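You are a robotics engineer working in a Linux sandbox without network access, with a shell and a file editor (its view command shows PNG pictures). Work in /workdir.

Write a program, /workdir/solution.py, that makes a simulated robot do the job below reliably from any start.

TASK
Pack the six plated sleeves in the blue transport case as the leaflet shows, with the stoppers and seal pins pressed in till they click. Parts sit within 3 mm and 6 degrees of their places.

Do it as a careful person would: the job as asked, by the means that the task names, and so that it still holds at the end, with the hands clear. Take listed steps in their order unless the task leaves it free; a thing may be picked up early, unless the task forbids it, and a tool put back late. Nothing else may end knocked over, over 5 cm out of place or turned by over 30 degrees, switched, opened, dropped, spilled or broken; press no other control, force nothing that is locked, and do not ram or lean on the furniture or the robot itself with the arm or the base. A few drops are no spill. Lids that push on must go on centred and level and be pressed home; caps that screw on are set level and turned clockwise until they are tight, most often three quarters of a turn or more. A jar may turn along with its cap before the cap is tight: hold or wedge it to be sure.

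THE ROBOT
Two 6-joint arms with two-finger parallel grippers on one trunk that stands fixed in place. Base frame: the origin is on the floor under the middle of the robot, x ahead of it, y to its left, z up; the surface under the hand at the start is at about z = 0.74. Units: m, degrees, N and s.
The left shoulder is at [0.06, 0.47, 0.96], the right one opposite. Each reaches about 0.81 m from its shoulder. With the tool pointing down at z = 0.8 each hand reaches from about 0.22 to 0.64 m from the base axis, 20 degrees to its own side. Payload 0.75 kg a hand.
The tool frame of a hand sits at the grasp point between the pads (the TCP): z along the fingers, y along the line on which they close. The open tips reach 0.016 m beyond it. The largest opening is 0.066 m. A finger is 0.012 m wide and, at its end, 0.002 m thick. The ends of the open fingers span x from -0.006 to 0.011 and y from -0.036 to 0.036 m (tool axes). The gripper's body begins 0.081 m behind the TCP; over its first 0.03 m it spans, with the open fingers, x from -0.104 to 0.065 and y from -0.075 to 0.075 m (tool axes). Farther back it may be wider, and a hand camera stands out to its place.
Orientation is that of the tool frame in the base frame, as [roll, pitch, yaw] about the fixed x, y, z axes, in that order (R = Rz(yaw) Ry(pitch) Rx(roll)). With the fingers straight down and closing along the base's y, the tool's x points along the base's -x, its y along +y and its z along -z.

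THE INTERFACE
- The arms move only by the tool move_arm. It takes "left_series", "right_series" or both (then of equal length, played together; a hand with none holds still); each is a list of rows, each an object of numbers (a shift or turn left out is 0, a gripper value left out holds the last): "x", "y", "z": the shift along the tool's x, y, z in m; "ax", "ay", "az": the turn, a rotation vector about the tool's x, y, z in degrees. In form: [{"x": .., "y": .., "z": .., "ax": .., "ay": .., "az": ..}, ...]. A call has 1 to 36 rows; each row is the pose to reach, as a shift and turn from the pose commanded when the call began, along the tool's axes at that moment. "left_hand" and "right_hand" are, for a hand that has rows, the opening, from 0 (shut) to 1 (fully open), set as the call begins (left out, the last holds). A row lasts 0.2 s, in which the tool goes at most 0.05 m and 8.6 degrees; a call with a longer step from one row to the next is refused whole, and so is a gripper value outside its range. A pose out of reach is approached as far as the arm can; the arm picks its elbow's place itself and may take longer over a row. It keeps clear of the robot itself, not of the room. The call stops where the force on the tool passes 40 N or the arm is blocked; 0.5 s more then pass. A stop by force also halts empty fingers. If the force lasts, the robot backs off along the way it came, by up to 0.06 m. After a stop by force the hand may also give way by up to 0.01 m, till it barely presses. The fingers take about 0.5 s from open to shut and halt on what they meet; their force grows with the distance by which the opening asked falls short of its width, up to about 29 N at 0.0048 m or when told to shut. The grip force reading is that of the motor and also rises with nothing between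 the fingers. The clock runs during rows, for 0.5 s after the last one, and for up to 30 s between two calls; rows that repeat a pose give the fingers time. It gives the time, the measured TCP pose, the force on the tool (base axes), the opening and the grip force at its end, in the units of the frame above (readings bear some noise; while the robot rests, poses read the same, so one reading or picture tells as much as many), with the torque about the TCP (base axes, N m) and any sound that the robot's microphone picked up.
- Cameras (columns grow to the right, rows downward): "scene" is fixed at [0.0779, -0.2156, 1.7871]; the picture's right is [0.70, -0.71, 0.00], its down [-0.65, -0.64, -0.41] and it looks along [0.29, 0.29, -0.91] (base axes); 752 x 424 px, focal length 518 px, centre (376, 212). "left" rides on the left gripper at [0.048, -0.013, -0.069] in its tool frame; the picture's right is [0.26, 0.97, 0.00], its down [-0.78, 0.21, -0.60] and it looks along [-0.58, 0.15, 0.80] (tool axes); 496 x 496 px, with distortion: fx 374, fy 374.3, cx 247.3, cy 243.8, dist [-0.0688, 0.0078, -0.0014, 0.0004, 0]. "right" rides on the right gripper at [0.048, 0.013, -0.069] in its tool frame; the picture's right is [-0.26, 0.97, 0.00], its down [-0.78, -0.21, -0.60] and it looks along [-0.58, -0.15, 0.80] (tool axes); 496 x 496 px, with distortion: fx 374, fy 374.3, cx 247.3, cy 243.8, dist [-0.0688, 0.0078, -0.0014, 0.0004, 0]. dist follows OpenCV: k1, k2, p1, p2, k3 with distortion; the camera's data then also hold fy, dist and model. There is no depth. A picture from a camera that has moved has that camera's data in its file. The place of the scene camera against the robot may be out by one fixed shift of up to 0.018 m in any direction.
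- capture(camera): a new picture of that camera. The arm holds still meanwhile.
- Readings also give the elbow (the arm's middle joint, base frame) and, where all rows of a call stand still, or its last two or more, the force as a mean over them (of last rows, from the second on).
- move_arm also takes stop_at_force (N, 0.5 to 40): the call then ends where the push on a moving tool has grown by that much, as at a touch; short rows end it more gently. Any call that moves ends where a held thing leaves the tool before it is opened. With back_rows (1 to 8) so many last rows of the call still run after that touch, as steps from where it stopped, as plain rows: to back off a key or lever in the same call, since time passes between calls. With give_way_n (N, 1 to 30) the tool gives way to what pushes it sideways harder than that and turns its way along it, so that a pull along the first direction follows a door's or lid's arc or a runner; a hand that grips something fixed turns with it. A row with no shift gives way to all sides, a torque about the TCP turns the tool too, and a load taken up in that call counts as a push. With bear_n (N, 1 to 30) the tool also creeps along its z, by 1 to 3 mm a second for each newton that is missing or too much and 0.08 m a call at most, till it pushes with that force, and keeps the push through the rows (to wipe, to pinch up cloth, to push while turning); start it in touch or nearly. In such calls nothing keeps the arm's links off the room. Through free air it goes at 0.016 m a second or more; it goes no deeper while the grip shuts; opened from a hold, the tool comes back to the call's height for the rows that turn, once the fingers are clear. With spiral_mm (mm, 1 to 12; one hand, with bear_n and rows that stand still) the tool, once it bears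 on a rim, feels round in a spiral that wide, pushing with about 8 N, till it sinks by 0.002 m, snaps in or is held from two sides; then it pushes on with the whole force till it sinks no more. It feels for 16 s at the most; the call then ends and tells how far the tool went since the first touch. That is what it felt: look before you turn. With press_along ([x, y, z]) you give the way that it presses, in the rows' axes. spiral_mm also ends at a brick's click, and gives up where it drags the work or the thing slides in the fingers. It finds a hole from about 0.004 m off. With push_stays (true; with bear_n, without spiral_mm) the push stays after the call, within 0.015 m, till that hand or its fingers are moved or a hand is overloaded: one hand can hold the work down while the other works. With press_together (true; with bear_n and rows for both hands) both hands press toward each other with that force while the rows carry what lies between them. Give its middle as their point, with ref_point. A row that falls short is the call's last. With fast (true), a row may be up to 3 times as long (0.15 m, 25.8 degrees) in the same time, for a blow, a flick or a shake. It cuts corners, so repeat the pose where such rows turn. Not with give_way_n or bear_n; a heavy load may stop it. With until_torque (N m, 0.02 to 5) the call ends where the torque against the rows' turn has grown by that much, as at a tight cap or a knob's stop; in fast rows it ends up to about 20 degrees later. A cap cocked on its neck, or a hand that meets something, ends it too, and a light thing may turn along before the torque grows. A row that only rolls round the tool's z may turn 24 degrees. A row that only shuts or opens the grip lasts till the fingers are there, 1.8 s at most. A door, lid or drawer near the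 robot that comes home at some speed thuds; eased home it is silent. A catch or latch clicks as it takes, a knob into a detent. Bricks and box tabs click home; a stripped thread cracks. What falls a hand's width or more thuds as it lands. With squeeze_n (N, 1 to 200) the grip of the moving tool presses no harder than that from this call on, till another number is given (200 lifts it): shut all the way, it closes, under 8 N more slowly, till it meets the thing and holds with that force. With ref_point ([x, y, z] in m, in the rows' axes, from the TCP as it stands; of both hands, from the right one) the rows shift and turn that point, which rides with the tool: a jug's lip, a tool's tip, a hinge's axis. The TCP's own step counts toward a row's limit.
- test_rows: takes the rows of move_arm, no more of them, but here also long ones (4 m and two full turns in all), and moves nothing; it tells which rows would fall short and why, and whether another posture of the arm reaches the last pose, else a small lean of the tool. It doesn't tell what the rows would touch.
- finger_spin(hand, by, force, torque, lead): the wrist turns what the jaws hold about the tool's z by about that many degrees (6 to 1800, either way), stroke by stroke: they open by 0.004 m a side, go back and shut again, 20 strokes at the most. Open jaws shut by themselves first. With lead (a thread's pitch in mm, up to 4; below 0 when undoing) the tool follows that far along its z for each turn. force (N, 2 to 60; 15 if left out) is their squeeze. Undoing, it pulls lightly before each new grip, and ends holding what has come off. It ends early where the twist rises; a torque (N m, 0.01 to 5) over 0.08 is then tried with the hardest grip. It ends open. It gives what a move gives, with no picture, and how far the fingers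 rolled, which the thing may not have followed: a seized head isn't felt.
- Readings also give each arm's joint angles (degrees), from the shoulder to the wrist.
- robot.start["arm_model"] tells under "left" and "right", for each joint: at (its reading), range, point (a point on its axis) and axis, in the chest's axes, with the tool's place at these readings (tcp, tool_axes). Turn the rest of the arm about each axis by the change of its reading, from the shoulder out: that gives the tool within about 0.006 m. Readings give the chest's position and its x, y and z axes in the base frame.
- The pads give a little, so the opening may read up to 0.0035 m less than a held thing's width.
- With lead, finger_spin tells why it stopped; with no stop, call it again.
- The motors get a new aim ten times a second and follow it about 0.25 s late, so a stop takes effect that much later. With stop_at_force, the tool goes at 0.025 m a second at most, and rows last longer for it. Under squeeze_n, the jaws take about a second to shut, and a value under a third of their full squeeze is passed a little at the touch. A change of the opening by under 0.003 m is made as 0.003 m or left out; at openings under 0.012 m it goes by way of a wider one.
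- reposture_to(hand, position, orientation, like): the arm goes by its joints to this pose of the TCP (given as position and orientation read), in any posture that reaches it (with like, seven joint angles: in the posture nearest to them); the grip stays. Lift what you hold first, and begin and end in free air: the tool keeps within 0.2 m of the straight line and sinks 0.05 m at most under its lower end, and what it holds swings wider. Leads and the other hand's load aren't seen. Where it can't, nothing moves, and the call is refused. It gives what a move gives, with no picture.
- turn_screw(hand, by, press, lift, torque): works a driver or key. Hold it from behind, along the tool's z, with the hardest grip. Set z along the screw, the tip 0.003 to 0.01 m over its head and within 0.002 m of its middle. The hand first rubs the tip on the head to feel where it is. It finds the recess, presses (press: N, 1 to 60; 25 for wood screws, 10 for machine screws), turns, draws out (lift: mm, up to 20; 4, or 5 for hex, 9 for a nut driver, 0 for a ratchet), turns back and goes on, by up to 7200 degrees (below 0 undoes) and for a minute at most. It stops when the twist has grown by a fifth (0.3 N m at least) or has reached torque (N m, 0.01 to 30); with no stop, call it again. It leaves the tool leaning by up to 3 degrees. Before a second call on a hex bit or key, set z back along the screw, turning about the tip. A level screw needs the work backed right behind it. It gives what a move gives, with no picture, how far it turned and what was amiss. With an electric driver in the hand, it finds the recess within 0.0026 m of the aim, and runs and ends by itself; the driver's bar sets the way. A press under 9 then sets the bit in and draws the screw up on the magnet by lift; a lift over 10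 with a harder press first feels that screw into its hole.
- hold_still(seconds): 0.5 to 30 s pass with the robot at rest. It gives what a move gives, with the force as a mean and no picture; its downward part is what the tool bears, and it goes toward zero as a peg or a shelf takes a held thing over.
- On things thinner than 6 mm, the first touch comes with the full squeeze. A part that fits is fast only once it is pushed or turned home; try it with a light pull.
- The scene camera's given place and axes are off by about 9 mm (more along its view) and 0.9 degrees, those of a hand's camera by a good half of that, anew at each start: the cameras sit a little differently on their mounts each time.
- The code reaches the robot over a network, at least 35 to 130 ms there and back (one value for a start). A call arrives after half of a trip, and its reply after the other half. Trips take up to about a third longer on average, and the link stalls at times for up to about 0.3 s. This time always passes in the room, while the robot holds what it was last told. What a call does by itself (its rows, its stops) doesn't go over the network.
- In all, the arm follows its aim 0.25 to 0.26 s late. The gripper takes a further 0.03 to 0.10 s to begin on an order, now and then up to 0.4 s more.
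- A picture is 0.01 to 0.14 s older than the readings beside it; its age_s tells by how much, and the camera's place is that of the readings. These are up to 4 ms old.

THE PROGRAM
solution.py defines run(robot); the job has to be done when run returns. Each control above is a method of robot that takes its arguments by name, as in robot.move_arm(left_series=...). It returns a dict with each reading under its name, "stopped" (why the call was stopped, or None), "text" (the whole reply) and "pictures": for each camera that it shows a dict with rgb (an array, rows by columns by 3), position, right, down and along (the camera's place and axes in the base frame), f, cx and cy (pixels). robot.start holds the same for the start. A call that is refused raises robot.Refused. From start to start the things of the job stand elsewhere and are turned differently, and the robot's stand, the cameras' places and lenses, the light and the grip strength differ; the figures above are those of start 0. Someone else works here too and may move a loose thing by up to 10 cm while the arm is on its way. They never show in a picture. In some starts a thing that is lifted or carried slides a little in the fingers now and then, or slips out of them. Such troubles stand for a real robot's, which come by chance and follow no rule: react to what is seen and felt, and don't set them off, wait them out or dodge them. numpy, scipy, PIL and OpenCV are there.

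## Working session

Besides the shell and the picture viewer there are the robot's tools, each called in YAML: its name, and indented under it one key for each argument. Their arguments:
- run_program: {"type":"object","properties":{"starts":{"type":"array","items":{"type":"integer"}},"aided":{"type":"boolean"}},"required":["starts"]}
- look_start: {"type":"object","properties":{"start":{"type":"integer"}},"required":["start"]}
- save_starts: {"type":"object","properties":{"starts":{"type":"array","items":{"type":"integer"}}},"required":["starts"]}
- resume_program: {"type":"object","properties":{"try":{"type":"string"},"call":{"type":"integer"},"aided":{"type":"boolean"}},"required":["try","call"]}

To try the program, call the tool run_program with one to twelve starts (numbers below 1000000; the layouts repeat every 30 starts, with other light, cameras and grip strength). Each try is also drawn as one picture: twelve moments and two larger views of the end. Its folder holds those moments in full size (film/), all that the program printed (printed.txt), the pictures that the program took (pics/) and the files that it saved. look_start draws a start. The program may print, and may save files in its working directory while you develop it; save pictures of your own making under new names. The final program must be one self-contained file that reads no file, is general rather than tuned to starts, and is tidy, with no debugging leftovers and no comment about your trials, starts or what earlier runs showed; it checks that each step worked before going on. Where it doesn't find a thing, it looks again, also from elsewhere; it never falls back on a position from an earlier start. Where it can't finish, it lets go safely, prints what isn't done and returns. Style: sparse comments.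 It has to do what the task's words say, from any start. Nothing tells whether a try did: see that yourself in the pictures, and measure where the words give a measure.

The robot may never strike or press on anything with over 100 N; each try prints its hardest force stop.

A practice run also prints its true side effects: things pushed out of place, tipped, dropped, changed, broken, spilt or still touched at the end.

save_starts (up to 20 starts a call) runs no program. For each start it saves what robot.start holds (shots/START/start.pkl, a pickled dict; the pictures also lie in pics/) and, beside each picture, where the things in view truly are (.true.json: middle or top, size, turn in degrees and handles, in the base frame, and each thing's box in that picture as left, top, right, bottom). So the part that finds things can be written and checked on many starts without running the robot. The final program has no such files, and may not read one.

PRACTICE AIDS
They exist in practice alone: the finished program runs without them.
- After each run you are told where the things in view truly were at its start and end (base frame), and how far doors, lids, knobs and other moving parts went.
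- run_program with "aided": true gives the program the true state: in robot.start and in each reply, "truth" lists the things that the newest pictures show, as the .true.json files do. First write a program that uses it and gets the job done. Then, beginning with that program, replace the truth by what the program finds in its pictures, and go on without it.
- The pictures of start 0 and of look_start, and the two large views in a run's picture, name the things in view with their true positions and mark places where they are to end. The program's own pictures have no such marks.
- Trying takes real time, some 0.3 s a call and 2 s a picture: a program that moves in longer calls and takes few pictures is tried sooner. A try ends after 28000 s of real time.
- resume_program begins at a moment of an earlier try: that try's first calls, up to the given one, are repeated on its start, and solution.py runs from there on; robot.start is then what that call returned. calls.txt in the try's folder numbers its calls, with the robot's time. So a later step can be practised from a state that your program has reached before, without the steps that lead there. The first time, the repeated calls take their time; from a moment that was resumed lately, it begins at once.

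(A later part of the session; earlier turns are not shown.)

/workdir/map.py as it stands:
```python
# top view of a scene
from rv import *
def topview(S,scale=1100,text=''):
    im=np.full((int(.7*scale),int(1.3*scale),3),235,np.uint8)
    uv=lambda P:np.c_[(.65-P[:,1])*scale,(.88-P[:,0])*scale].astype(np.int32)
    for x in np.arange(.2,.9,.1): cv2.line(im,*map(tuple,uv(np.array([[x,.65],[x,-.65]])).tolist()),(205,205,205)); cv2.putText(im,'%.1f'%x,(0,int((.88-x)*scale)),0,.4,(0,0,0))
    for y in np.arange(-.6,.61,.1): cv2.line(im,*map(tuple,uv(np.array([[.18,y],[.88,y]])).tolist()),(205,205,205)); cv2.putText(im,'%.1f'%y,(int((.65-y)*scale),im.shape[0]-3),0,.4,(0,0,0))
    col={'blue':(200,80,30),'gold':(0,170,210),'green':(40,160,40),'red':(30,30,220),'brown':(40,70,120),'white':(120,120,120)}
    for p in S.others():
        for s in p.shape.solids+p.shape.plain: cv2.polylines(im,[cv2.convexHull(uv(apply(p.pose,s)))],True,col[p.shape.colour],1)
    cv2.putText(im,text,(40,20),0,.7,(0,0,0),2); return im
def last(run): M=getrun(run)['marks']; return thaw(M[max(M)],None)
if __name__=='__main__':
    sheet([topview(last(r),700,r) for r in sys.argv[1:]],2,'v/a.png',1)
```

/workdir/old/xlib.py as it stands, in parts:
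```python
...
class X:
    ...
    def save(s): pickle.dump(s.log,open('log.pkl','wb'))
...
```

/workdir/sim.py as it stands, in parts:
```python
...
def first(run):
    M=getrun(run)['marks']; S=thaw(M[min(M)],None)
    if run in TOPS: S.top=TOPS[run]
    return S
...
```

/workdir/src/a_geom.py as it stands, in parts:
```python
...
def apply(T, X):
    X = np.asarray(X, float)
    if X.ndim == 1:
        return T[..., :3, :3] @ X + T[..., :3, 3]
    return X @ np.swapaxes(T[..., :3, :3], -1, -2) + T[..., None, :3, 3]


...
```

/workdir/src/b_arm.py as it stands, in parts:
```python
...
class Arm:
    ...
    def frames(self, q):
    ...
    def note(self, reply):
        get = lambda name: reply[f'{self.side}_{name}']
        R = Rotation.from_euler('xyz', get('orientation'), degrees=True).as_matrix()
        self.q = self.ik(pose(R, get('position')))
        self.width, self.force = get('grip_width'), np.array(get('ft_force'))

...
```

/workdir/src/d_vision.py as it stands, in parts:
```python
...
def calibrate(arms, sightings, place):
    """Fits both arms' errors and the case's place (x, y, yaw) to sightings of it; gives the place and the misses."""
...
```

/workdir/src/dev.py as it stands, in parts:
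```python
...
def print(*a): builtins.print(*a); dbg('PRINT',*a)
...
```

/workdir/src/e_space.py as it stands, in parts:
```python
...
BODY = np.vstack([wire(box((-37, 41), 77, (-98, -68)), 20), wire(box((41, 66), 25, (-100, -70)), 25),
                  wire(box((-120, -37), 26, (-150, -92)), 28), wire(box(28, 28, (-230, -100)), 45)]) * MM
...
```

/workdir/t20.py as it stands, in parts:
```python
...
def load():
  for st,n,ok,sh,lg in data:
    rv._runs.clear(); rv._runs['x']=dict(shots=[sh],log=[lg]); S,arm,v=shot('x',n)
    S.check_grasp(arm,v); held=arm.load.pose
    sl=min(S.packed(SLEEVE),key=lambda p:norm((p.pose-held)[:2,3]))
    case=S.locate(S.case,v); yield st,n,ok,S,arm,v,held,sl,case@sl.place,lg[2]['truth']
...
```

```bash
cd /workdir && cat src/c_shapes.py src/d_vision.py
```

```text
# ---------------------------------------------------------------- shapes (given in mm)

def box(x, y, z):
    """Corners of a box; a single number is a half-width."""
    return np.array(grid(*[(-a, a) if np.isscalar(a) else a for a in (x, y, z)]), float).T


def lathe(*profile, sides=40):
    a = (np.arange(sides) + 0.5) * 2 * np.pi / sides
    return np.vstack([np.c_[r * np.cos(a), r * np.sin(a), np.full(sides, z)] for r, z in profile])


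def rounded(x, y, z, radius):
    ball = lathe(*[(radius * np.cos(a), radius * np.sin(a)) for a in np.radians((-75, -45, -15, 15, 45, 75))], sides=12)
    return np.where(ball > 0, [x, y, z[1]], [-x, -y, z[0]]) + ball - radius * np.sign(ball)


def mirrored(solid, axis):
    return [solid, solid * np.where(np.arange(3) == axis, -1, 1)]


class Shape:
    """Convex solids: those that show the shape's colour, and plain ones that only hide and collide."""

    def __init__(self, name, colour, solids, plain=(), weight=0):
        self.name, self.colour, self.weight = name, colour, weight
        self.solids, self.plain = [s * MM for s in solids], [s * MM for s in plain]
        self.planes = [np.unique(ConvexHull(s).equations.round(6), axis=0) for s in self.solids + self.plain]
        self.corners = np.vstack(self.solids + self.plain)
        self.centre = (self.corners.min(0) + self.corners.max(0)) / 2
        self.radius = norm(self.corners - self.centre, axis=1).max()
        self.rests, self.falls = [], []


class Part:
    """A thing at a place: on its own in the base frame, or packed and then in the frame of its holder."""

    def __init__(self, shape, place, holder=None):
        self.shape, self.place, self.holder = shape, place, holder
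        self.patches, self.failures, self.merit = None, 0, 0

    @property
    def pose(self):
        return self.holder.pose @ self.place if self.holder else self.place

    @pose.setter
    def pose(self, where):
        self.place = inv(self.holder.pose) @ where if self.holder else where

    @property
    def centre(self):
        return apply(self.pose, self.shape.centre)

    @property
    def fallen(self):
        return all(abs(lean_of(self.pose) - lean_of(rest)) > 30 for rest in self.shape.rests[:1])


def finger_solids(width):
    blade = np.vstack([box((-1.4, 8.8), (0, 1.7), (16,)), box((-21.3, 20.7), (5.7, 26.2), (-40.5,))])
    knuckle = lathe((9.5, 7), (9.5, 26), sides=20)[:, [0, 2, 1]] + [19.5, 0, -51]
    root = box((-26, 22), (6.5, 27), (-62, -41))
    return [s for solid in (blade, knuckle, root) for s in mirrored(solid * MM + [0, width * 0.505, 0], 1)]


CASE = Shape('case', 'blue', [
    box(68.7, 46.2, (0, 3)),
    *mirrored(np.vstack([box((66, 69), 44.6, (0, 34.8)), box((66, 67.15), 44.5, (40,))]), 0),
    *mirrored(np.vstack([box(66.9, (43.5, 46.4), (0, 34.8)), box(66.9, (43.5, 44.5), (40,))]), 1),
    *mirrored(box((66, 68.7), 46.2, (0, 20)), 0),
    *mirrored(box((68, 73), 46.45, (16.7, 19.7)), 0), *mirrored(box(69, (46, 50.6), (16.7, 19.7)), 1),
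    *mirrored(box((68, 109), 11.6, (0, 20)), 0)], weight=2)
LONG = Shape('long divider', 'white', [
    *mirrored(np.vstack([box((24.5, 65.5), 1.5, (0, 31)), box((26.4, 65.5), 1.5, (34,))]), 0),
    np.vstack([box(20.5, 1.5, (0, 31)), box(18.6, 1.5, (34,))]), box(65.5, 1.5, (0, 17))])
SHORT = Shape('short divider', 'white', [
    *mirrored(np.vstack([box((2, 43), 1.5, (3, 34)), box((3.9, 43), 1.5, (0,))]), 0), box(43, 1.5, (17, 34))])
SLEEVE = Shape('sleeve', 'gold', [lathe((16.3, 0), (17.05, 0.7), (17.05, 57.4), (16.4, 58))], weight=1.4)
BORE = Shape('bore', 'dark', [lathe((11, 56.9), (11, 57))])
STOPPER = Shape('stopper', 'green', [lathe((9.7, 0), (10.3, 2), (10.3, 10.5)), lathe((15.05, 10.5), (15.05, 11.6)),
                                     lathe((6.7, 11.6), (6.7, 25.3), (6, 26))])
HOOD = Shape('hood', 'blue', [rounded(35, 8, (64, 88), 3), *mirrored(box((73, 109.3), 11.6, (0, 3.7)), 0),
                              *mirrored(box((73, 75), 11.6, (0, 18)), 0)], [box(73.2, 50.3, (0, 64.5))], weight=1.6)
CLOSED = Shape('case', 'blue', [s / MM for s in CASE.solids] + [s / MM + [0, 0, 20] for s in HOOD.solids], [HOOD.plain[0] / MM + [0, 0, 20]])
PIN = Shape('seal pin', 'red', [lathe((8.95, 15), (8.95, 31.4), (7, 33.1), sides=12), lathe((2.2, 0), (3.9, 1.8), (3.9, 15))])
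RACK = Shape('rack', 'brown', [box(75.1, 50.1, (0, 18))])
BLOCK = Shape('pin block', 'brown', [box(40, 15, (0, 20))])
LEAFLET = Shape('leaflet', 'white', [np.vstack([box((0, 130), 210, (0,)), box((115, 130), 210, (265,))])])

DIVIDERS = LONG, SHORT
SMALL = SLEEVE, STOPPER, PIN
ORDER = LONG, SHORT, SLEEVE, STOPPER, HOOD, PIN


def resting(shape, *turns, yaws=(0,)):
    """Poses in which a shape stands on z = 0."""
    return [turn('z', yaw) @ shift(z=-apply(T, shape.corners)[:, 2].min()) @ T for T in turns for yaw in yaws]


UPRIGHT, ON_SIDE, UPSIDE_DOWN = turn('y', (0, 90, 180))
for kind in (CASE, CLOSED, HOOD, RACK, BLOCK):
    kind.rests = resting(kind, UPRIGHT, yaws=range(0, 180, 10))
SLEEVE.rests, SLEEVE.falls = resting(SLEEVE, UPRIGHT), resting(SLEEVE, ON_SIDE, yaws=range(0, 360, 20))
STOPPER.rests, STOPPER.falls = resting(STOPPER, UPRIGHT), resting(STOPPER, *turn('y', (62, 121.4)), yaws=range(0, 360, 30))
PIN.rests, PIN.falls = resting(PIN, ON_SIDE, yaws=range(0, 360, 20)), resting(PIN, UPSIDE_DOWN)


# ---------------------------------------------------------------- pictures

COLOURS = {
    'blue': lambda u, v, light: (v - 0.5 * u - np.clip(0.4 + 0.6 * light, 0.53, 0.66)) / 0.15,
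    'green': lambda u, v, light: np.minimum(-u - 0.36, 0.35 - v) / 0.15,
    'red': lambda u, v, light: (u - 0.45) / 0.15,
    'gold': lambda u, v, light: np.minimum(-v - 1.6 * u - 0.13, u + 0.3) / 0.08,
    'brown': lambda u, v, light: np.min([u - 0.055, 0.4 - u, (v + 1.6 * u + 0.1) / 2], 0) / 0.035,
    'wood': lambda u, v, light: np.minimum(0.16 - np.hypot(u, v), (light - 0.55) / 2) / 0.05,
    'black': lambda u, v, light: (0.6 - light) / 0.1,
    'dark': lambda u, v, light: (0.33 - light) / 0.1,
    'white': lambda u, v, light: np.min([v - 0.11, 0.66 - v + 0.5 * u, 0.05 - u, (light - 0.42) / 2], 0) / 0.07,
}
BORDER = 14


def sample(image, uv):
    uv = uv.astype(np.float32)
    return cv2.remap(image, uv[..., 0], uv[..., 1], cv2.INTER_LINEAR)


def chroma(rgb):
    logs = np.log(np.maximum(rgb, 0) + 4)
    return logs[..., 0] - logs[..., 1], logs[..., 2] - logs[..., 1]


def wood_colour(image):
    """Chroma and brightness of the table top in a picture that shows much of it."""
    pixels = image[::3, ::3].reshape(-1, 3)
    pixels = pixels[pixels.max(1) > 60]
    uv = np.array(chroma(pixels)).T
    counts, us, vs = np.histogram2d(*uv.T, (18, 22), [[-0.02, 0.34], [-0.58, -0.14]])
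    i, j = np.unravel_index(cv2.GaussianBlur(counts, (0, 0), 1).argmax(), counts.shape)
    near = norm(uv - [us[i] + 0.01, vs[j] + 0.01], axis=1) < 0.06
    return np.r_[np.median(uv[near], 0), np.median(pixels[near, 1])] if near.sum() > 1500 else None


class View:
    """An undistorted picture of a hand camera."""

    def __init__(self, arm, picture, of_fingers=False):
        self.arm, self.q = arm, arm.q
        self.focal = np.array([picture['f'], picture['fy']])
        self.middle = np.array([picture['cx'], picture['cy']]) + BORDER
        K = np.array([[picture['f'], 0, picture['cx']], [0, picture['fy'], picture['cy']], [0, 0, 1]])
        rows, columns = picture['rgb'].shape[:2]
        mx, my = cv2.initUndistortRectifyMap(K, np.array(picture['dist'], float), None, K + np.outer([BORDER, BORDER, 0], [0, 0, 1]),
                                             (columns + 2 * BORDER, rows + 2 * BORDER), cv2.CV_32FC1)
        self.image = cv2.GaussianBlur(cv2.remap(picture['rgb'], mx, my, cv2.INTER_CUBIC).astype(np.float32), (0, 0), 0.7)
        self.free = ((mx > 1) & (my > 1) & (mx < columns - 2) & (my < rows - 2)).astype(np.float32)
        if not of_fingers:
            self.free[cv2.dilate(self.paint(finger_solids(arm.width), inv(arm.mount)), np.ones((9, 9))) > 0] = 0
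        wood = wood_colour(self.image)
        if wood is not None:
            arm.woods.append(wood)
        self.update()

    def update(self):
        self.pose = self.arm.tool(self.q) @ self.arm.mount
        self.from_world = inv(self.pose)

    def pixels(self, C):
        return C[..., :2] / np.maximum(C[..., 2:], 1e-3) * self.focal + self.middle

    def ground(self, uv, z):
        ray = self.pose[:3, :3] @ np.r_[(uv - self.middle) / self.focal, 1]
        return self.pose[:3, 3] + ray * (z - self.pose[2, 3]) / min(ray[2], -0.05)

    def paint(self, solids, T, scale=1):
        mask = np.zeros(self.free[::scale, ::scale].shape, np.uint8)
        for solid in solids:
            uv = np.clip(self.pixels(apply(T, solid)) / scale, -2e4, 2e4)
            cv2.fillConvexPoly(mask, cv2.convexHull(np.round(uv * 16).astype(np.int32)), 1, shift=4)
        return mask

    def score(self, colour, rgb):
        """From -1 to 1: how surely these pixels have that colour."""
        wood = np.median(self.arm.woods, 0)
        u, v = chroma(rgb)
        return np.clip(COLOURS[colour](u - wood[0], v - wood[1], rgb[..., 1] / wood[2]), -1, 1)

    def contour(self, shape, T, step=4):
        """Points of the shape on its outline, and the outline's normals in the picture."""
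        hulls, points, normals, owners = [], [], [], []
        for solid in shape.solids:
            C = apply(T, solid)
            if C[:, 2].min() < 0.008:
                continue
            uv = self.pixels(C)
            i = cv2.convexHull(uv.astype(np.float32), returnPoints=False)[:, 0]
            j = np.roll(i, -1)
            length = norm(uv[j] - uv[i], axis=1) + 1e-9
            n = (uv[j] - uv[i])[:, ::-1] * [1, -1] / length[:, None]
            n *= np.sign((n * (uv[i] - uv[i].mean(0))).sum())
            run = np.r_[0, np.cumsum(length)]
            t = np.arange(step / 2, run[-1], step)
            e = np.searchsorted(run, t) - 1
            a = (t - run[e]) / length[e]
            a = a * C[i[e], 2] / (a * C[i[e], 2] + (1 - a) * C[j[e], 2])
            points.append(solid[i[e]] + (solid[j[e]] - solid[i[e]]) * a[:, None])
            normals.append(n[e])
            owners.append(np.full(len(e), len(hulls)))
            hulls.append((n, (n * uv[i]).sum(1)))
        if not hulls:
            return np.zeros((0, 3)), np.zeros((0, 2))
        X, N, owner = map(np.concatenate, (points, normals, owners))
        uv = self.pixels(apply(T, X))
        keep = self.shows(uv)
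        X, N, owner, outside = X[keep], N[keep], owner[keep], (uv + 2 * N)[keep]
        keep = np.ones(len(X), bool)
        for k, (n, d) in enumerate(hulls):
            keep &= (owner == k) | ((outside @ n.T - d).max(1) > 0)
        return X[keep], N[keep]

    def shows(self, uv):
        i = np.clip(np.round(uv), 0, np.array(self.free.shape[::-1]) - 1).astype(int)
        return self.free[i[..., 1], i[..., 0]] * (i > 0).all(-1) > 0

    def covered(self, part):
        solids = [s for s in part.shape.solids + part.shape.plain if apply(self.from_world @ part.pose, s)[:, 2].max() > 0.02]
        return cv2.dilate(self.paint(solids, self.from_world @ part.pose, 2), np.ones((5, 5))) > 0

    def guess(self, shape, rest, uv, area, signed):
        """Slides a resting pose over a patch: how well it matches, and where."""
        middle = apply(rest, shape.solids[0].mean(0))
        at = self.ground(uv, TABLE + middle[2])
        if not in_area(at):
            return None
        for _ in range(2):
            mask = self.paint(shape.solids, self.from_world @ shift(*(at - middle)) @ rest, 2)
            if not 0.15 < area / max(mask.sum(), 1) < 5:
                return None
            template = 2.0 * mask - cv2.dilate(mask, np.ones((7, 7)))
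            x, y, w, h = cv2.boundingRect((template != 0).astype(np.uint8))
            r = int(0.45 * max(w, h))
            window = np.pad(signed, r)[y:y + h + 2 * r, x:x + w + 2 * r]
            match = cv2.matchTemplate(window, template[y:y + h, x:x + w].astype(np.float32), cv2.TM_CCORR)
            uv = uv + 2 * (np.array(np.unravel_index(match.argmax(), match.shape))[::-1] - r)
            at = self.ground(uv, TABLE + middle[2])
        return (match.max(), shift(*(at - middle)) @ rest) if in_area(at) else None

    def edges(self, shape, where, others, reach):
        """Outline points with a colour edge nearby: points, normals, edge places and the number sought."""
        T = self.from_world @ where
        X, N = self.contour(shape, T)
        eye, P = self.pose[:3, 3], apply(where, X)
        keep = ~hidden(apply(inv(where), eye), X, shape.planes[len(shape.solids):], -0.0006)
        lone = keep.copy()
        for other in others:
            in_line = blocks(other, eye, eye + (P - eye) * 3, 0.0012)
            if in_line.any():
                keep &= ~(in_line if other.shape.colour == shape.colour else blocks(other, eye, P, 0.0012))
                lone &= ~in_line | (other.shape.colour == 'blue')
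        X, N, lone = X[keep], N[keep], lone[keep]
        if len(X) < 4:
            return X[:0], N[:0], np.zeros(0), 0
        uv, t = self.pixels(apply(T, X)), np.arange(-reach - 4, reach + 5)
        at = uv[:, None] + N[:, None] * t[:, None]
        rgb = sum(sample(self.image, at + k * N[:, None, ::-1] * [1, -1]) for k in (-1.2, 0, 1.2)) / 3
        windows = np.lib.stride_tricks.sliding_window_view
        free = windows(sample(self.free, at) > 0.99, 8, 1).all(2)
        steps = windows(self.score(shape.colour, rgb), 8, 1) @ np.repeat([1., -1.], 4) * free
        if shape.colour in ('gold', 'white', 'red'):
            against_case = windows(self.score('blue', rgb), 8, 1) @ np.repeat([-1., 1.], 4) * free
            steps = np.maximum(steps, against_case * lone[:, None])
        k, row = np.argmax(steps - 0.06 * abs(t[3:-4] + 0.5), 1), np.arange(len(X))
        good = steps[row, k] > 4.2
        run = rgb[row[:, None], k[:, None] + np.arange(8)]
        inner, outer = run[:, :2].mean(1), run[:, -2:].mean(1)
        d = inner - outer - 0.7 * (inner - outer).mean(1, keepdims=True)
        share = ((run - outer[:, None]) * d[:, None]).sum(2) / (((inner - outer) * d).sum(1)[:, None] + 1e-6)
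        edge = (N * uv).sum(1) + t[k] + np.clip(share, -0.3, 1.3).sum(1) - 0.5
        return X[good], N[good], edge[good], int((good | free[:, reach]).sum())


def in_area(point):
    return 0.2 < point[0] < 0.85 and abs(point[1]) < 0.68


def hidden(eye, ends, solids, margin):
    """Which lines of sight pass through any of the solids, given by their planes."""
    out = np.zeros(len(ends), bool)
    for planes in solids:
        a = planes[:, :3] @ eye + planes[:, 3] - margin
        b = ends @ planes[:, :3].T + planes[:, 3] - margin
        t = a / np.where(a == b, 1e-12, a - b)
        enter = np.where(a > 0, np.where(b < 0, t, 2), 0).max(1)
        out |= enter < np.where((b > 0) & (a <= 0), t, 1).min(1)
    return out


def blocks(part, eye, ends, margin):
    rays, towards = ends - eye, part.centre - eye
    t = np.clip(rays @ towards / (rays * rays).sum(1), 0, 1)
    near = norm(rays * t[:, None] - towards, axis=1) < part.shape.radius + margin
    if near.any():
        back = inv(part.pose)
        near[near] = hidden(apply(back, eye), apply(back, ends[near]), part.shape.planes, margin)
    return near


class Fit:
    """Pose of a shape whose outline matches the views; doubt is the prior's covariance in the given frame."""

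    def __init__(self, shape, where, views, others, frame, doubt, reaches=(16, 8, 4, 3), view_doubt=spread(0.3, 0.1)):
        x, local, prior = np.zeros(6), inv(frame) @ where, np.linalg.inv(doubt)
        for reach in reaches:
            found = [view.edges(shape, frame @ twist(x) @ local, others, reach) for view in views]
            sigma = max(reach / 4, 0.6)
            for _ in range(4):
                H, g, misses, moved = prior.copy(), prior @ x, [], twist(x) @ local
                for view, (X, N, edge, _) in zip(views, found):
                    T, P = view.from_world @ frame, apply(moved, X)
                    C = apply(T, P)
                    miss, pull = (N * view.pixels(C)).sum(1) - edge, N * view.focal
                    slope = np.c_[pull, -(pull * C[:, :2]).sum(1) / C[:, 2]] / C[:, 2:] @ T[:3, :3]
                    J = np.c_[slope, np.cross(P, slope)]
                    weighted = J.T * 0.2 / (sigma ** 2 + miss ** 2)
                    soften = np.linalg.inv(np.eye(6) + weighted @ J @ view_doubt)
                    H, g = H + soften @ weighted @ J, g + soften @ weighted @ miss
                    misses.append(miss)
                x = untwist(twist(-np.linalg.solve(H, g)) @ twist(x))
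        self.pose, self.change, self.doubt = frame @ twist(x) @ local, x, np.linalg.inv(H)
        self.information = H - prior
        self.sought = sum(f[3] for f in found)
        self.hits = int((abs(np.concatenate(misses)) < 1.3).sum())
        self.share, self.merit = self.hits / max(self.sought, 1), self.hits - 0.5 * self.sought
        self.absent = self.sought > 24 and self.share < (0.25 if shape is SLEEVE else 0.35)


def search(shape, views, known, verify):
    """Yields fits for patches of the shape's colour that no known part explains."""
    for view in views:
        signed = (view.score(shape.colour, view.image) * view.free)[::2, ::2].astype(np.float32)
        for part in known:
            signed[view.covered(part)] = 0
        patches = cv2.morphologyEx((signed > 0.3).astype(np.uint8), cv2.MORPH_OPEN, np.ones((2, 2)))
        _, labels, stats, middles = cv2.connectedComponentsWithStats(patches)
        for k in 1 + np.argsort(-stats[1:, 4])[:12]:
            if stats[k, 4] < 12 or signed[labels == k].mean() < 0.3:
                continue
            guesses = []
            for rests in (shape.rests, shape.falls):
                tried = [view.guess(shape, rest, 2 * middles[k], stats[k, 4], signed) for rest in rests]
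                guesses += sorted(filter(None, tried), key=lambda guess: -guess[0])[:4]
            fits = [verify(view, where) for score, where in guesses if score > 0.8 * max(guess[0] for guess in guesses)]
            if any(fits):
                best = max((fit for fit in fits if fit), key=lambda fit: fit.merit)
                signed[view.covered(Part(shape, best.pose))] = 0
                yield best


def wrong_way_up(sleeve, views, others):
    """Whether the cross holes and the groove, which lie by the castellated end, show in the sleeve's lower half."""
    angle, z = grid(np.arange(0, 360, 5), np.arange(4, 54.5, 0.5) * MM)
    outward = apply(turn('z', angle), [1, 0, 0])
    points, marks, count = apply(sleeve.pose, outward * 0.017 + np.outer(z, [0, 0, 1])), np.zeros(101), 1
    for view in views:
        rays, uv = view.pose[:3, 3] - points, view.pixels(apply(view.from_world, points))
        seen = view.shows(uv) & ((outward @ sleeve.pose[:3, :3].T * rays).sum(1) > 0.45 * norm(rays, axis=1))
        for other in others:
            seen &= ~blocks(other, view.pose[:3, 3], points, 0.002)
        lines = np.log(sample(view.image[..., 1], uv.reshape(72, -1, 2)).clip(4))[seen.reshape(72, -1).all(1)]
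        marks += np.clip(np.median(lines, 1, keepdims=True) - lines - 0.15, 0, 0.6).sum(0) if len(lines) else 0
        count += len(lines)
    dbg('   ends', marks[4:40].sum() / count, marks[-40:-4].sum() / count, count)
    return marks[4:40].sum() > marks[-40:-4].sum()


GROUND = np.stack(np.meshgrid(np.arange(0.1, 0.898, 0.004), np.arange(-0.7, 0.698, 0.004), [TABLE], indexing='ij'), -1)[:, :, 0]


def from_above(views, colour, excused=()):
    """Mean score of a colour over the plane of the table; what the excused parts cover counts faintly in its favour."""
    total, count = 0, 0.01
    for view in views:
        uv = np.clip(view.pixels(apply(view.from_world, GROUND)), 0, 999)
        score, weight = view.score(colour, sample(view.image, uv)), 1.0 * view.shows(uv)
        if excused:
            covered = sample(np.any([view.covered(part) for part in excused], 0).astype(np.float32), uv / 2) > 0
            score[covered], weight[covered] = 1, 0.1 * weight[covered]
        total, count = total + weight * score, count + weight
    return (total / count).astype(np.float32)


# ---------------------------------------------------------------- calibration

CALIBRATION_DOUBT = np.r_[0.8, 0.8, 0.8, 2.5, 2.5, 2.5, [0.0012] * 3, 0.004, 0.009, 0.004, [0.002] * 3, [0.003] * 3, [0.3] * 3]


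def calibrate(arms, sightings, place):
    """Fits both arms' errors and the case's place (x, y, yaw) to sightings of it; gives the place and the misses."""
    def misses(z):
        out = [z[:42] / np.tile(CALIBRATION_DOUBT, 2)]
        for arm, x in zip(arms, z[:42].reshape(2, -1)):
            arm.calibrate(x)
            mine = [s[1:] for s in sightings if s[0] is arm]
            if mine:
                q, seen, weight = map(np.array, zip(*mine))
                error = untwist(inv(arm.tool(q) @ arm.mount @ seen) @ on_table(*z[42:]))
                error = (weight @ error[..., None])[..., 0]
                out.append((error / (1 + (error ** 2).sum(1, keepdims=True) / 25) ** 0.25).ravel())
        return np.concatenate(out)

    scale = np.r_[CALIBRATION_DOUBT, CALIBRATION_DOUBT, 0.01, 0.01, 2]
    start = np.r_[arms[0].calibration, arms[1].calibration, place]
    best = least_squares(lambda z: misses(z * scale), start / scale, method='lm', xtol=1e-5, ftol=1e-5).x * scale
    return best[42:], norm(misses(best)[42:].reshape(-1, 6), axis=1)


def sighting(view, fit):
    soft = fit.information @ np.linalg.inv(np.eye(6) + spread(0.25, 0.12) @ fit.information)
    values, vectors = np.linalg.eigh((soft + soft.T) / 2)
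    return view.arm, view.q, view.from_world @ fit.pose, np.sqrt(np.maximum(values, 0))[:, None] * vectors.T


def find_mount(arm, views):
    """Fits the camera's place on the hand to the outline of the fingers."""
    doubt = spread((6, 6, 10), 0.5)
    for k, (view, width) in enumerate(views + views):
        fingers = Shape('fingers', 'black', [s / MM for s in finger_solids(width)[:4]])
        fit = Fit(fingers, view.pose @ inv(arm.mount), [view], [], view.pose, doubt,
                  (48, 24, 12, 6, 3) if k == 0 else (12, 6, 3), spread(0.15, 0.03))
        if fit.hits > 60:
            arm.mount, doubt = inv(fit.pose) @ view.pose, fit.doubt
    return doubt[0, 0] < MM ** 2
```

```bash
cd /workdir && cat st.sh; cat ed.py; cat t35.py; grep -n -B12 -A12 "leant" runs/025_start16/out.txt | grep -v "measure\|TRUE" | cut -c1-330 | head -80
```

```text
#!/usr/bin/env python3
import sys,glob,re,itertools
for d in sorted(glob.glob('/workdir/runs/%03d_*'%int(sys.argv[1])),key=lambda d:int(d.split('start')[1])):
    L=open(d+'/out.txt').read().split('\n'); print('--',d.split('/')[-1],'snaps',sum('heard: snap' in l for l in L),[l[:22] for l in L if l.startswith('end')])
    L=[l.strip()[:120] for l in L if re.search(r'TROUBLE|found|left the tool|passed its|blocked|better|thud|^[A-Za-z]*Error|PRINT|AUDIT',l)]
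    for k,g in itertools.groupby(L,lambda l:re.sub(r'TROUBLE \d+','',l)):
        g=list(g); print('  ',g[0],'x%d'%len(g) if len(g)>1 else '')
def sub(p,*pairs):
    s=open(p).read()
    for a,b in pairs:
        assert a in s,(p,a); s=s.replace(a,b)
    open(p,'w').write(s)
from sim import *
import re
S=first('25_16'); A=S.arms[0]; A.calibrate(np.zeros(21))
D=pickle.load(open('runs/026_start16/body.pkl','rb')); T0=Terrain([STAND])
rows=[]
for q,t in D:
    m=re.search(r"row (\d+): the arm would meet the robot's body",t)
    T=A.fk(q); room=T0.hand_room(T,.066); mine=int(np.cumprod(room>0).sum())
    if m:
        k=int(m[1])-2
        if k<1: continue
        rows.append((mine-k,k,mine,len(q),q[k],T[k]))
    elif 'short' in t and 'no row' not in t: pass
print(len(rows),len(D))
for d,k,mine,n,q,T in sorted(rows,key=lambda r:-r[0])[:70]:
    F=A.frames(q); print('%3d k%2d/%2d'%(d,k,n),'wrist',F[4][:3,3].round(3)*1e3,'tcp',T[:3,3].round(3)*1e3,'q',q.round(0),'lean %.0f'%(180-lean_of(T)),'xz %.2f'%T[2,0])
print(np.bincount(np.array([r[0] for r in rows]).clip(-10,20)+10))
655-    lower [-0.16 -2.07 13.22] Fz 0.1
656-    lower [-0.09 -1.79 12.85] Fz 3.9
657-   [call 885] None ["left hand out of reach, approached as far as the arm can: row 1 (row 1: the arm would meet the robot's body; short by 0.013 m and 2.0 degrees)"]
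658-    lower [0.46 1.94 8.3 ] Fz 9.4
659-   [call 886] None ["left hand out of reach, approached as far as the arm can: row 1 (row 1: the arm would meet the robot's body; short by 0.008 m and 3.0 degrees)"]
660-    lower [0.56 1.75 8.2 ] Fz 7.3
661-   HOP seal pin 1 10.2
662-   [call 887] None ["left hand out of reach, approached as far as the arm can: row 1 (row 1: the arm would meet the robot's body; short by 0.006 m and 0.0 degrees)"]
663-    press 4 [-0.01 -0.02 -0.  ] F [-0.3 -0.3  7.6] 0
664-   in hand 890 seal pin [(48, 66), (61, 70), (61, 69)] [ 0.6 -0.2  0.1  0.1  5.6 -0.7] w 0.0164
666-   off [-0.7 -5.5 -1.1 -0.   4.1 -1.2]
667:   [call 893] None ['the left wrist leant on something, up to 5 N']
668-    settle 2 [ 1.67  4.47 -7.15  0.78  0.75  0.09]
669-   in hand 894 seal pin [(59, 70), (59, 69), (60, 69)] [ 0.  -0.   0.   0.   0.2 -0. ] w 0.0164
671-   off [-0.3 -1.7 -3.2  0.8 -0.1 -0.4]
672:   [call 895] None ["left hand out of reach, approached as far as the arm can: row 1 (row 1: the arm would meet the robot's body; short by 0.008 m and 1.0 degrees)", 'the left wrist leant on something, up to 5 N']
673-    settle 0 [ 0.39  0.58 -6.83 -0.76  0.18  0.44]
674:   [call 896] None ['the left wrist leant on something, up to 5 N']
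675-    lower [ 6.99 -1.   25.08] Fz 1.0
676-    lower [ 3.27  3.67 19.26] Fz 2.2
677-   [call 898] None ["left hand out of reach, approached as far as the arm can: row 1 (row 1: the arm would meet the robot's body; short by 0.005 m and 2.0 degrees)"]
678-    lower [ 1.74  1.24 21.58] Fz 4.2
679-   [call 899] None ["left hand out of reach, approached as far as the arm can: row 1 (row 1: the arm would meet the robot's body; short by 0.012 m and 1.0 degrees)"]
680-    lower [ 1.8   1.14 21.8 ] Fz 3.9
681-   [call 900] None ["left hand out of reach, approached as far as the arm can: row 1 (row 1: the arm would meet the robot's body; short by 0.013 m and 1.0 degrees)"]
682-    lower [ 1.8   1.04 21.81] Fz 3.1
683-   [call 901] None ["left hand out of reach, approached as far as the arm can: row 1 (row 1: the arm would meet the robot's body; short by 0.014 m and 1.0 degrees)"]
684-    lower [ 1.81  0.97 21.81] Fz 2.8
685-   HOP seal pin 2 23.8
686-   in hand 903 seal pin [(58, 70), (59, 70), (59, 70)] [ 0.  -0.  -0.   0.   0.2 -0.1] w 0.0164
688-   off [-2.7 -8.7 10.3 -0.4 -1.8 -1.7]
689-    settle 2 [ 1.12  2.66 -2.31  0.71  0.23  0.47]
690-   in hand 907 seal pin [(59, 70), (59, 69), (61, 70)] [-0.   0.   0.  -0.   0.1  0. ] w 0.0164
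692-   off [ 0.2 -2.   0.8 -0.5  0.2 -0. ]
693:   [call 909] None ['the left wrist leant on something, up to 4 N']
694:   [call 910] None ['the left wrist leant on something, up to 4 N']
695:   [call 911] None ['the left wrist leant on something, up to 4 N']
696:   [call 912] None ['the left wrist leant on something, up to 4 N']
697:   [call 913] None ['the left wrist leant on something, up to 4 N']
698:   [call 914] None ['the left wrist leant on something, up to 4 N']
699:   [call 915] None ['the left wrist leant on something, up to 4 N']
700:   [call 916] None ['the left wrist leant on something, up to 5 N']
701:   [call 917] None ['the left wrist leant on something, up to 5 N']
702-    settle 9 [-0.86  1.91 -4.94 -0.11 -0.36  0.05]
703:   [call 918] None ["left hand out of reach, approached as far as the arm can: row 1 (row 1: the arm would meet the robot's body; short by 0.01 m and 4.0 degrees)", 'the left wrist leant on something, up to 5 N']
704-    lower [ 0.76 -1.81 21.03] Fz 2.0
705:   [call 919] None ["left hand out of reach, approached as far as the arm can: row 1 (row 1: the arm would meet the robot's body; short by 0.014 m and 2.0 degrees)", 'the left wrist leant on something, up to 5 N']
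706-    lower [ 0.86 -1.81 21.03] Fz 2.3
707:   [call 920] None ["left hand out of reach, approached as far as the arm can: row 1 (row 1: the arm would meet the robot's body; short by 0.016 m and 2.0 degrees)", 'the left wrist leant on something, up to 5 N']
708-    lower [ 0.86 -1.81 21.03] Fz 2.6
709:   [call 921] None ["left hand out of reach, approached as far as the arm can: row 1 (row 1: the arm would meet the robot's body; short by 0.018 m and 2.0 degrees)", 'the left wrist leant on something, up to 5 N']
710-    lower [ 0.86 -1.81 21.03] Fz 3.4
711-   HOP seal pin 3 23.0
712:   [call 922] None ['the left wrist leant on something, up to 5 N']
713-   in hand 923 seal pin [(57, 70), (61, 70), (61, 70)] [-0. -0.  0.  0. -0. -0.] w 0.0164
715-   off [ 2.4  1.2 -1.1  1.6 -0.9 -1.2]
716-   [call 924] None ["left hand out of reach, approached as far as the arm can: row 1 (row 1: the arm would meet the robot's body; short by 0.026 m and 3.0 degrees)"]
717-    settle 0 [-4.98 -0.83 -8.93 -1.48  1.06  1.19]
718-   [call 925] None ["left hand out of reach, approached as far as the arm can: row 1 (row 1: the arm would meet the robot's body; short by 0.013 m and 3.0 degrees)"]
719-    lower [ 5.08  0.51 24.93] Fz 5.2
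720-   [call 926] None ["left hand out of reach, approached as far as the arm can: row 1 (row 1: the arm would meet the robot's body; short by 0.016 m and 4.0 degrees)"]
721-    lower [ 5.08  0.41 24.93] Fz 4.7
722-   [call 927] None ["left hand out of reach, approached as far as the arm can: row 1 (row 1: the arm would meet the robot's body; short by 0.019 m and 5.0 degrees)"]
723-    lower [ 5.08  0.29 24.94] Fz 4.4
724-   [call 928] None ["left hand out of reach, approached as far as the arm can: row 1 (row 1: the arm would meet the robot's body; short by 0.021 m and 6.0 degrees)"]
725-    lower [ 5.08  0.09 24.74] Fz 4.4
726-   HOP seal pin 4 26.7
727-== call 928 t 1678.0 real 1383 seal pin
728-TROUBLE 928 the seal pin does not click in
729:   [call 929] None ['the left wrist leant on something, up to 5 N']
730-== call 929 t 1681.2 real 1386 seal pin
731-   left [ 0.34 -0.07  0.79] goal None cost 41.6 skew 0 grasp [ 1.2  0.  24. ] tilt 55
732-   in hand 932 seal pin [(67, 70), (66, 70), (66, 70)] [ 0.1 -0.  -0.1  0.   0.1 -0.1] w 0.0164
733-   off [ 3.6 -3.3  4.1 -1.7 -0.3  0.1]
734-    settle 2 [ 0.66 -7.35  5.16 -2.36  1.09  1.14]
735-   in hand 936 seal pin [(69, 70), (67, 70), (66, 69)] [ 0.  -0.  -0.1  0.   0.  -0.1] w 0.0164
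736-   off [ 0.  -2.2  1.7 -1.2 -0.4  0.3]
737-    bring [ 2.8 -0.8  1.4 -1.1 -0.5  0.2] Fz 3.8
738-    settle 0 [-1.08 -1.28  1.83 -0.53 -0.07 -1.07]
739-    lower [2.99 0.6  0.08] Fz 4.1
```

```bash
cd /workdir && cat sim.py; grep -h "\[call" runs/02[345]_*/out.txt | cut -c1-260 | sed 's/\[call [0-9]*\]//' | sed 's/[-0-9.]\+/N/g' | sort | uniq -c | sort -rn | head -30
```

```text
# plan-level dry run of the whole job from a surveyed state
from map import *
import time,rv,mkscenes
class R: 
    n=0; marks={}; t0=0; now=0; Refused=KeyError
LOG=[]
def take(self,m):
    q=m.arm.joints(m.reach(m.part.pose))
    if q[2]<46: LOG.append('[q3=%.0f]'%q[2])
    if m.skew: m.part.pose=about(apply(m.part.pose@m.grasp,TIP),m.skew)@m.part.pose; LOG.append('skew%d'%m.skew); return
    m.arm.load,m.arm.choice,m.arm.grasp=m.part,m.choice,inv(m.grasp); m.part.holder=None; m.part.place=shift(z=.1)@m.part.pose
    LOG.append('%s%s%.0f%s'%(m.part.shape.name.split()[-1][:2],m.arm.side[0].upper(),m.cost,'s%d'%m.skew if m.skew else ''))
def set_down(self,m): m.arm.load=None; m.part.pose=m.target; LOG[-1]+='>'
def put(self,m): m.arm.q=m.arm.joints(m.target@m.grasp); self.tgt=m.target
def release(self,arm,holder=None): p=arm.load; arm.load=None; p.holder=holder; p.pose=self.tgt
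def drag(self,m,place,foot=0):
    mo=place@inv(m.part.place); LOG.append('DRAG')
    for p in self.all(RACK)+self.loose(LONG)+self.loose(SHORT): p.pose=mo@p.pose
def nop(*a,**k): pass
for n,f in dict(take=take,set_down=set_down,slot_in=put,stand_in=put,press_in=put,cover=put,release=release,drag=drag,seek=nop,inspect=nop,see=nop,travel=nop,locate=nop,look_at=nop,straighten=nop,back_off=nop).items(): setattr(Packer,n,f)
rv.mark=rv.truth=nop
def dry(S,verbose=False):
    rv.dbg=print if verbose else nop; S.robot=R; LOG.clear(); t=time.time()
    for a in S.arms: a.parked=False
    try: S.pack()
    except Trouble as e: LOG.append('FAIL '+str(e))
    print(' '.join(LOG),'| %.0f s'%(time.time()-t),flush=True)
TOPS=pickle.load(open('tops.pkl','rb'))
def first(run):
    M=getrun(run)['marks']; S=thaw(M[min(M)],None)
    if run in TOPS: S.top=TOPS[run]
    return S
def made(s):
    S=first('23_7')
    for a in S.arms: a.calibrate(np.zeros(21))
    P,T=mkscenes.layout(s,vars(rv)); S.parts=P; S.case=S.all(CASE)[0]; S.home=None
    L=S.all(LONG)[0]; mid=min(S.all(SHORT),key=lambda p:norm(p.centre-L.centre)); P.append(Part(RACK,on_table(*mid.centre[:2],yaw_of(L.pose))))
    far=min(p.centre[0] for p in P)>.335; S.top=(GROUND[...,0]>(.326 if far else .276))&(GROUND[...,1]>S.case.centre[1]-.41)
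    P.append(Part(BLOCK,on_table(.4 if far else .345,S.case.centre[1],90)))
    for shape in(STOPPER,PIN,PIN): P.append(Part(shape,free_spots(shape,shape.rests,S.terrain(),9)[-1]))
    return S
if __name__=='__main__':
    for r in sys.argv[1:]:
        if r!='-v': print(r,end=': '); dry(first(r) if '_' in r else made(int(r)),'-v' in sys.argv)
    152     None ['heard: snap']
     14     None ["left hand out of reach, approached as far as the arm can: row N (row N: the arm would meet the robot's body; short by N m and N degrees)"]
     13     None ['the left wrist leant on something, up to N N']
      5     stopped in row N (right hand): the force on the tool passed its limit at N N (the readings are from after the stop); the commanded pose is now the measured one []
      5     None ["left hand out of reach, approached as far as the arm can: row N (row N: the arm would meet the robot's body; short by N m and N degrees)", 'the left wrist leant on something, up to N N']
      3     None ['heard: thud, thud']
      2     stopped in row N (left hand): the held thing left the tool; the commanded pose is now the measured one []
      1     None ['heard: thud']
```

```bash
cd /workdir && cat > t36.py <<'EOF'
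from sim import *
import glob,re
S=first('25_16')
for a in S.arms: a.calibrate(np.zeros(21))
rows=[]
for d in sorted(glob.glob('runs/02[345]_*')):
    try: L=pickle.load(open(d+'/log.pkl','rb'))['log']
    except Exception as e: continue
    for n,k,x,i in L[1:]:
        if n!='move_arm': continue
        for A in S.arms:
            if A.side+'_series' in k:
                A.note(x); F=A.frames(A.q); w=F[4][:3,3]; T=F[5]
                bad=2 if 'leant' in x['text'] else 1 if "robot's body" in x['text'] else 0
                body=apply(T,BODY); b=body[body[:,0]<0.215]
                rows.append((*w,bad,b[:,2].min() if len(b) else 9,*A.q,T[2,0],int(d.split('start')[1]),i))
rows=np.array(rows); np.save('wrists.npy',rows)
for x0 in np.arange(.10,.30,.02):
    r=rows[(rows[:,0]>=x0)&(rows[:,0]<x0+.02)]
    if len(r):
        g=r[r[:,3]==0]; b=r[r[:,3]>0]
        print('x %.2f'%x0,'good n',len(g),'lowest',np.sort(g[:,2])[:4].round(3),'from',g[np.argsort(g[:,2])[:4],-2],'| bad',len(b),b[:,2].round(3)[:8],b[:,3][:8])
g=rows[rows[:,3]==0]; print(np.sort(g[:,4])[:20]*1e3); print(rows[rows[:,3]>0][:,[0,1,2,3,4,8,9,10,11]]*[1e3,1e3,1e3,1,1e3,1,1,1,1])
EOF
python3 t36.py
```

```text
x 0.10 good n 46 lowest [1.04 1.08 1.2  1.2 ] from [29. 29. 10. 10.] | bad 0 [] []
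x 0.12 good n 4 lowest [1.   1.04 1.14 1.14] from [ 2. 27.  6.  6.] | bad 0 [] []
x 0.14 good n 143 lowest [0.89 0.89 0.89 0.89] from [16. 16. 16. 16.] | bad 30 [0.89 0.89 0.89 0.89 0.89 0.89 0.89 0.89] [1. 1. 1. 2. 2. 2. 1. 1.]
x 0.16 good n 38 lowest [0.89 0.9  0.9  0.9 ] from [16. 16. 16. 16.] | bad 2 [0.89 0.89] [1. 1.]
x 0.18 good n 131 lowest [0.92 0.92 0.94 0.94] from [2. 2. 2. 2.] | bad 0 [] []
x 0.20 good n 137 lowest [0.89 0.89 0.89 0.9 ] from [ 5.  5.  5. 12.] | bad 0 [] []
x 0.22 good n 193 lowest [0.9 0.9 0.9 0.9] from [2. 2. 2. 2.] | bad 0 [] []
x 0.24 good n 228 lowest [0.9  0.9  0.91 0.91] from [ 2.  2. 16. 16.] | bad 0 [] []
x 0.26 good n 388 lowest [0.9  0.9  0.9  0.91] from [16. 16. 16.  2.] | bad 0 [] []
x 0.28 good n 577 lowest [0.91 0.91 0.91 0.91] from [3. 3. 3. 3.] | bad 0 [] []
[782.2  783.25 783.46 784.05 784.7  784.77 785.18 785.3  785.44 785.47 785.48 786.26 786.28 786.28 786.46 786.61 787.09 787.11 787.36 787.39]
[[ 177.04  -87.2   893.21    1.    838.18   62.73   67.66 -108.77   -0.84]
 [ 177.05  -87.55  893.21    1.    838.21   62.65   67.81 -108.65   -0.84]
 [ 159.82  -70.95  893.19    1.    783.47   66.05   66.87 -117.14   -0.85]
 [ 159.92  -71.15  893.09    1.    783.37   66.04   66.88 -117.1    -0.85]
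 [ 159.92  -70.85  893.09    1.    783.37   66.1    66.77 -117.13   -0.85]
 [ 146.71  -53.81  888.33    2.    785.03   76.17   64.24 -121.66   -0.9 ]
 [ 146.71  -53.91  888.33    2.    785.03   76.16   64.25 -121.64   -0.9 ]
 [ 151.85  -51.64  886.32    2.    785.72   78.19   63.83 -123.03   -0.91]
 [ 148.9   -52.81  887.34    1.    783.54   76.13   64.28 -123.16   -0.9 ]
 [ 148.75  -52.92  887.22    1.    783.54   76.2    64.35 -123.18   -0.9 ]
 [ 148.75  -53.02  887.22    1.    783.54   76.19   64.36 -123.16   -0.9 ]
 [ 148.73  -53.44  887.22    1.    783.54   76.1    64.47 -123.09   -0.9 ]
 [ 149.97  -48.09  887.72    2.    783.79   77.25   62.52 -123.29   -0.9 ]
 [ 149.97  -47.99  887.72    2.    783.79   77.26   62.52 -123.31   -0.9 ]
 [ 150.07  -47.99  887.82    2.    783.89   77.26   62.51 -123.29   -0.9 ]
 [ 149.91  -47.99  887.51    2.    783.69   77.36   62.57 -123.36   -0.9 ]
 [ 149.91  -47.99  887.51    2.    783.69   77.36   62.57 -123.36   -0.9 ]
 [ 150.01  -47.99  887.51    2.    783.69   77.36   62.56 -123.36   -0.9 ]
 [ 149.98  -48.34  887.53    2.    783.72   77.26   62.67 -123.25   -0.9 ]
 [ 149.98  -48.34  887.53    2.    783.72   77.26   62.67 -123.25   -0.9 ]
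 [ 149.88  -48.24  887.63    2.    783.82   77.26   62.68 -123.27   -0.9 ]
 [ 149.88  -48.24  887.63    2.    783.82   77.26   62.68 -123.27   -0.9 ]
 [ 149.98  -48.24  887.63    2.    783.82   77.27   62.67 -123.26   -0.9 ]
 [ 149.98  -48.24  887.63    2.    783.82   77.27   62.67 -123.26   -0.9 ]
 [ 149.98  -48.24  887.63    2.    783.82   77.27   62.67 -123.26   -0.9 ]
 [ 148.65  -45.8   887.14    2.    785.33   79.04   62.81 -122.61   -0.91]
 [ 148.65  -45.97  887.14    1.    785.31   79.02   62.82 -122.62   -0.91]
 [ 148.75  -46.07  887.14    1.    785.31   79.02   62.81 -122.59   -0.91]
 [ 148.75  -46.17  887.14    1.    785.31   79.01   62.82 -122.57   -0.91]
 [ 148.75  -46.24  887.13    1.    785.29   79.01   62.82 -122.6    -0.91]
 [ 148.75  -46.44  886.93    1.    785.09   78.99   62.82 -122.57   -0.91]
 [ 147.63  -46.15  930.72    2.    827.67   75.89   63.59 -118.46   -0.9 ]]
```

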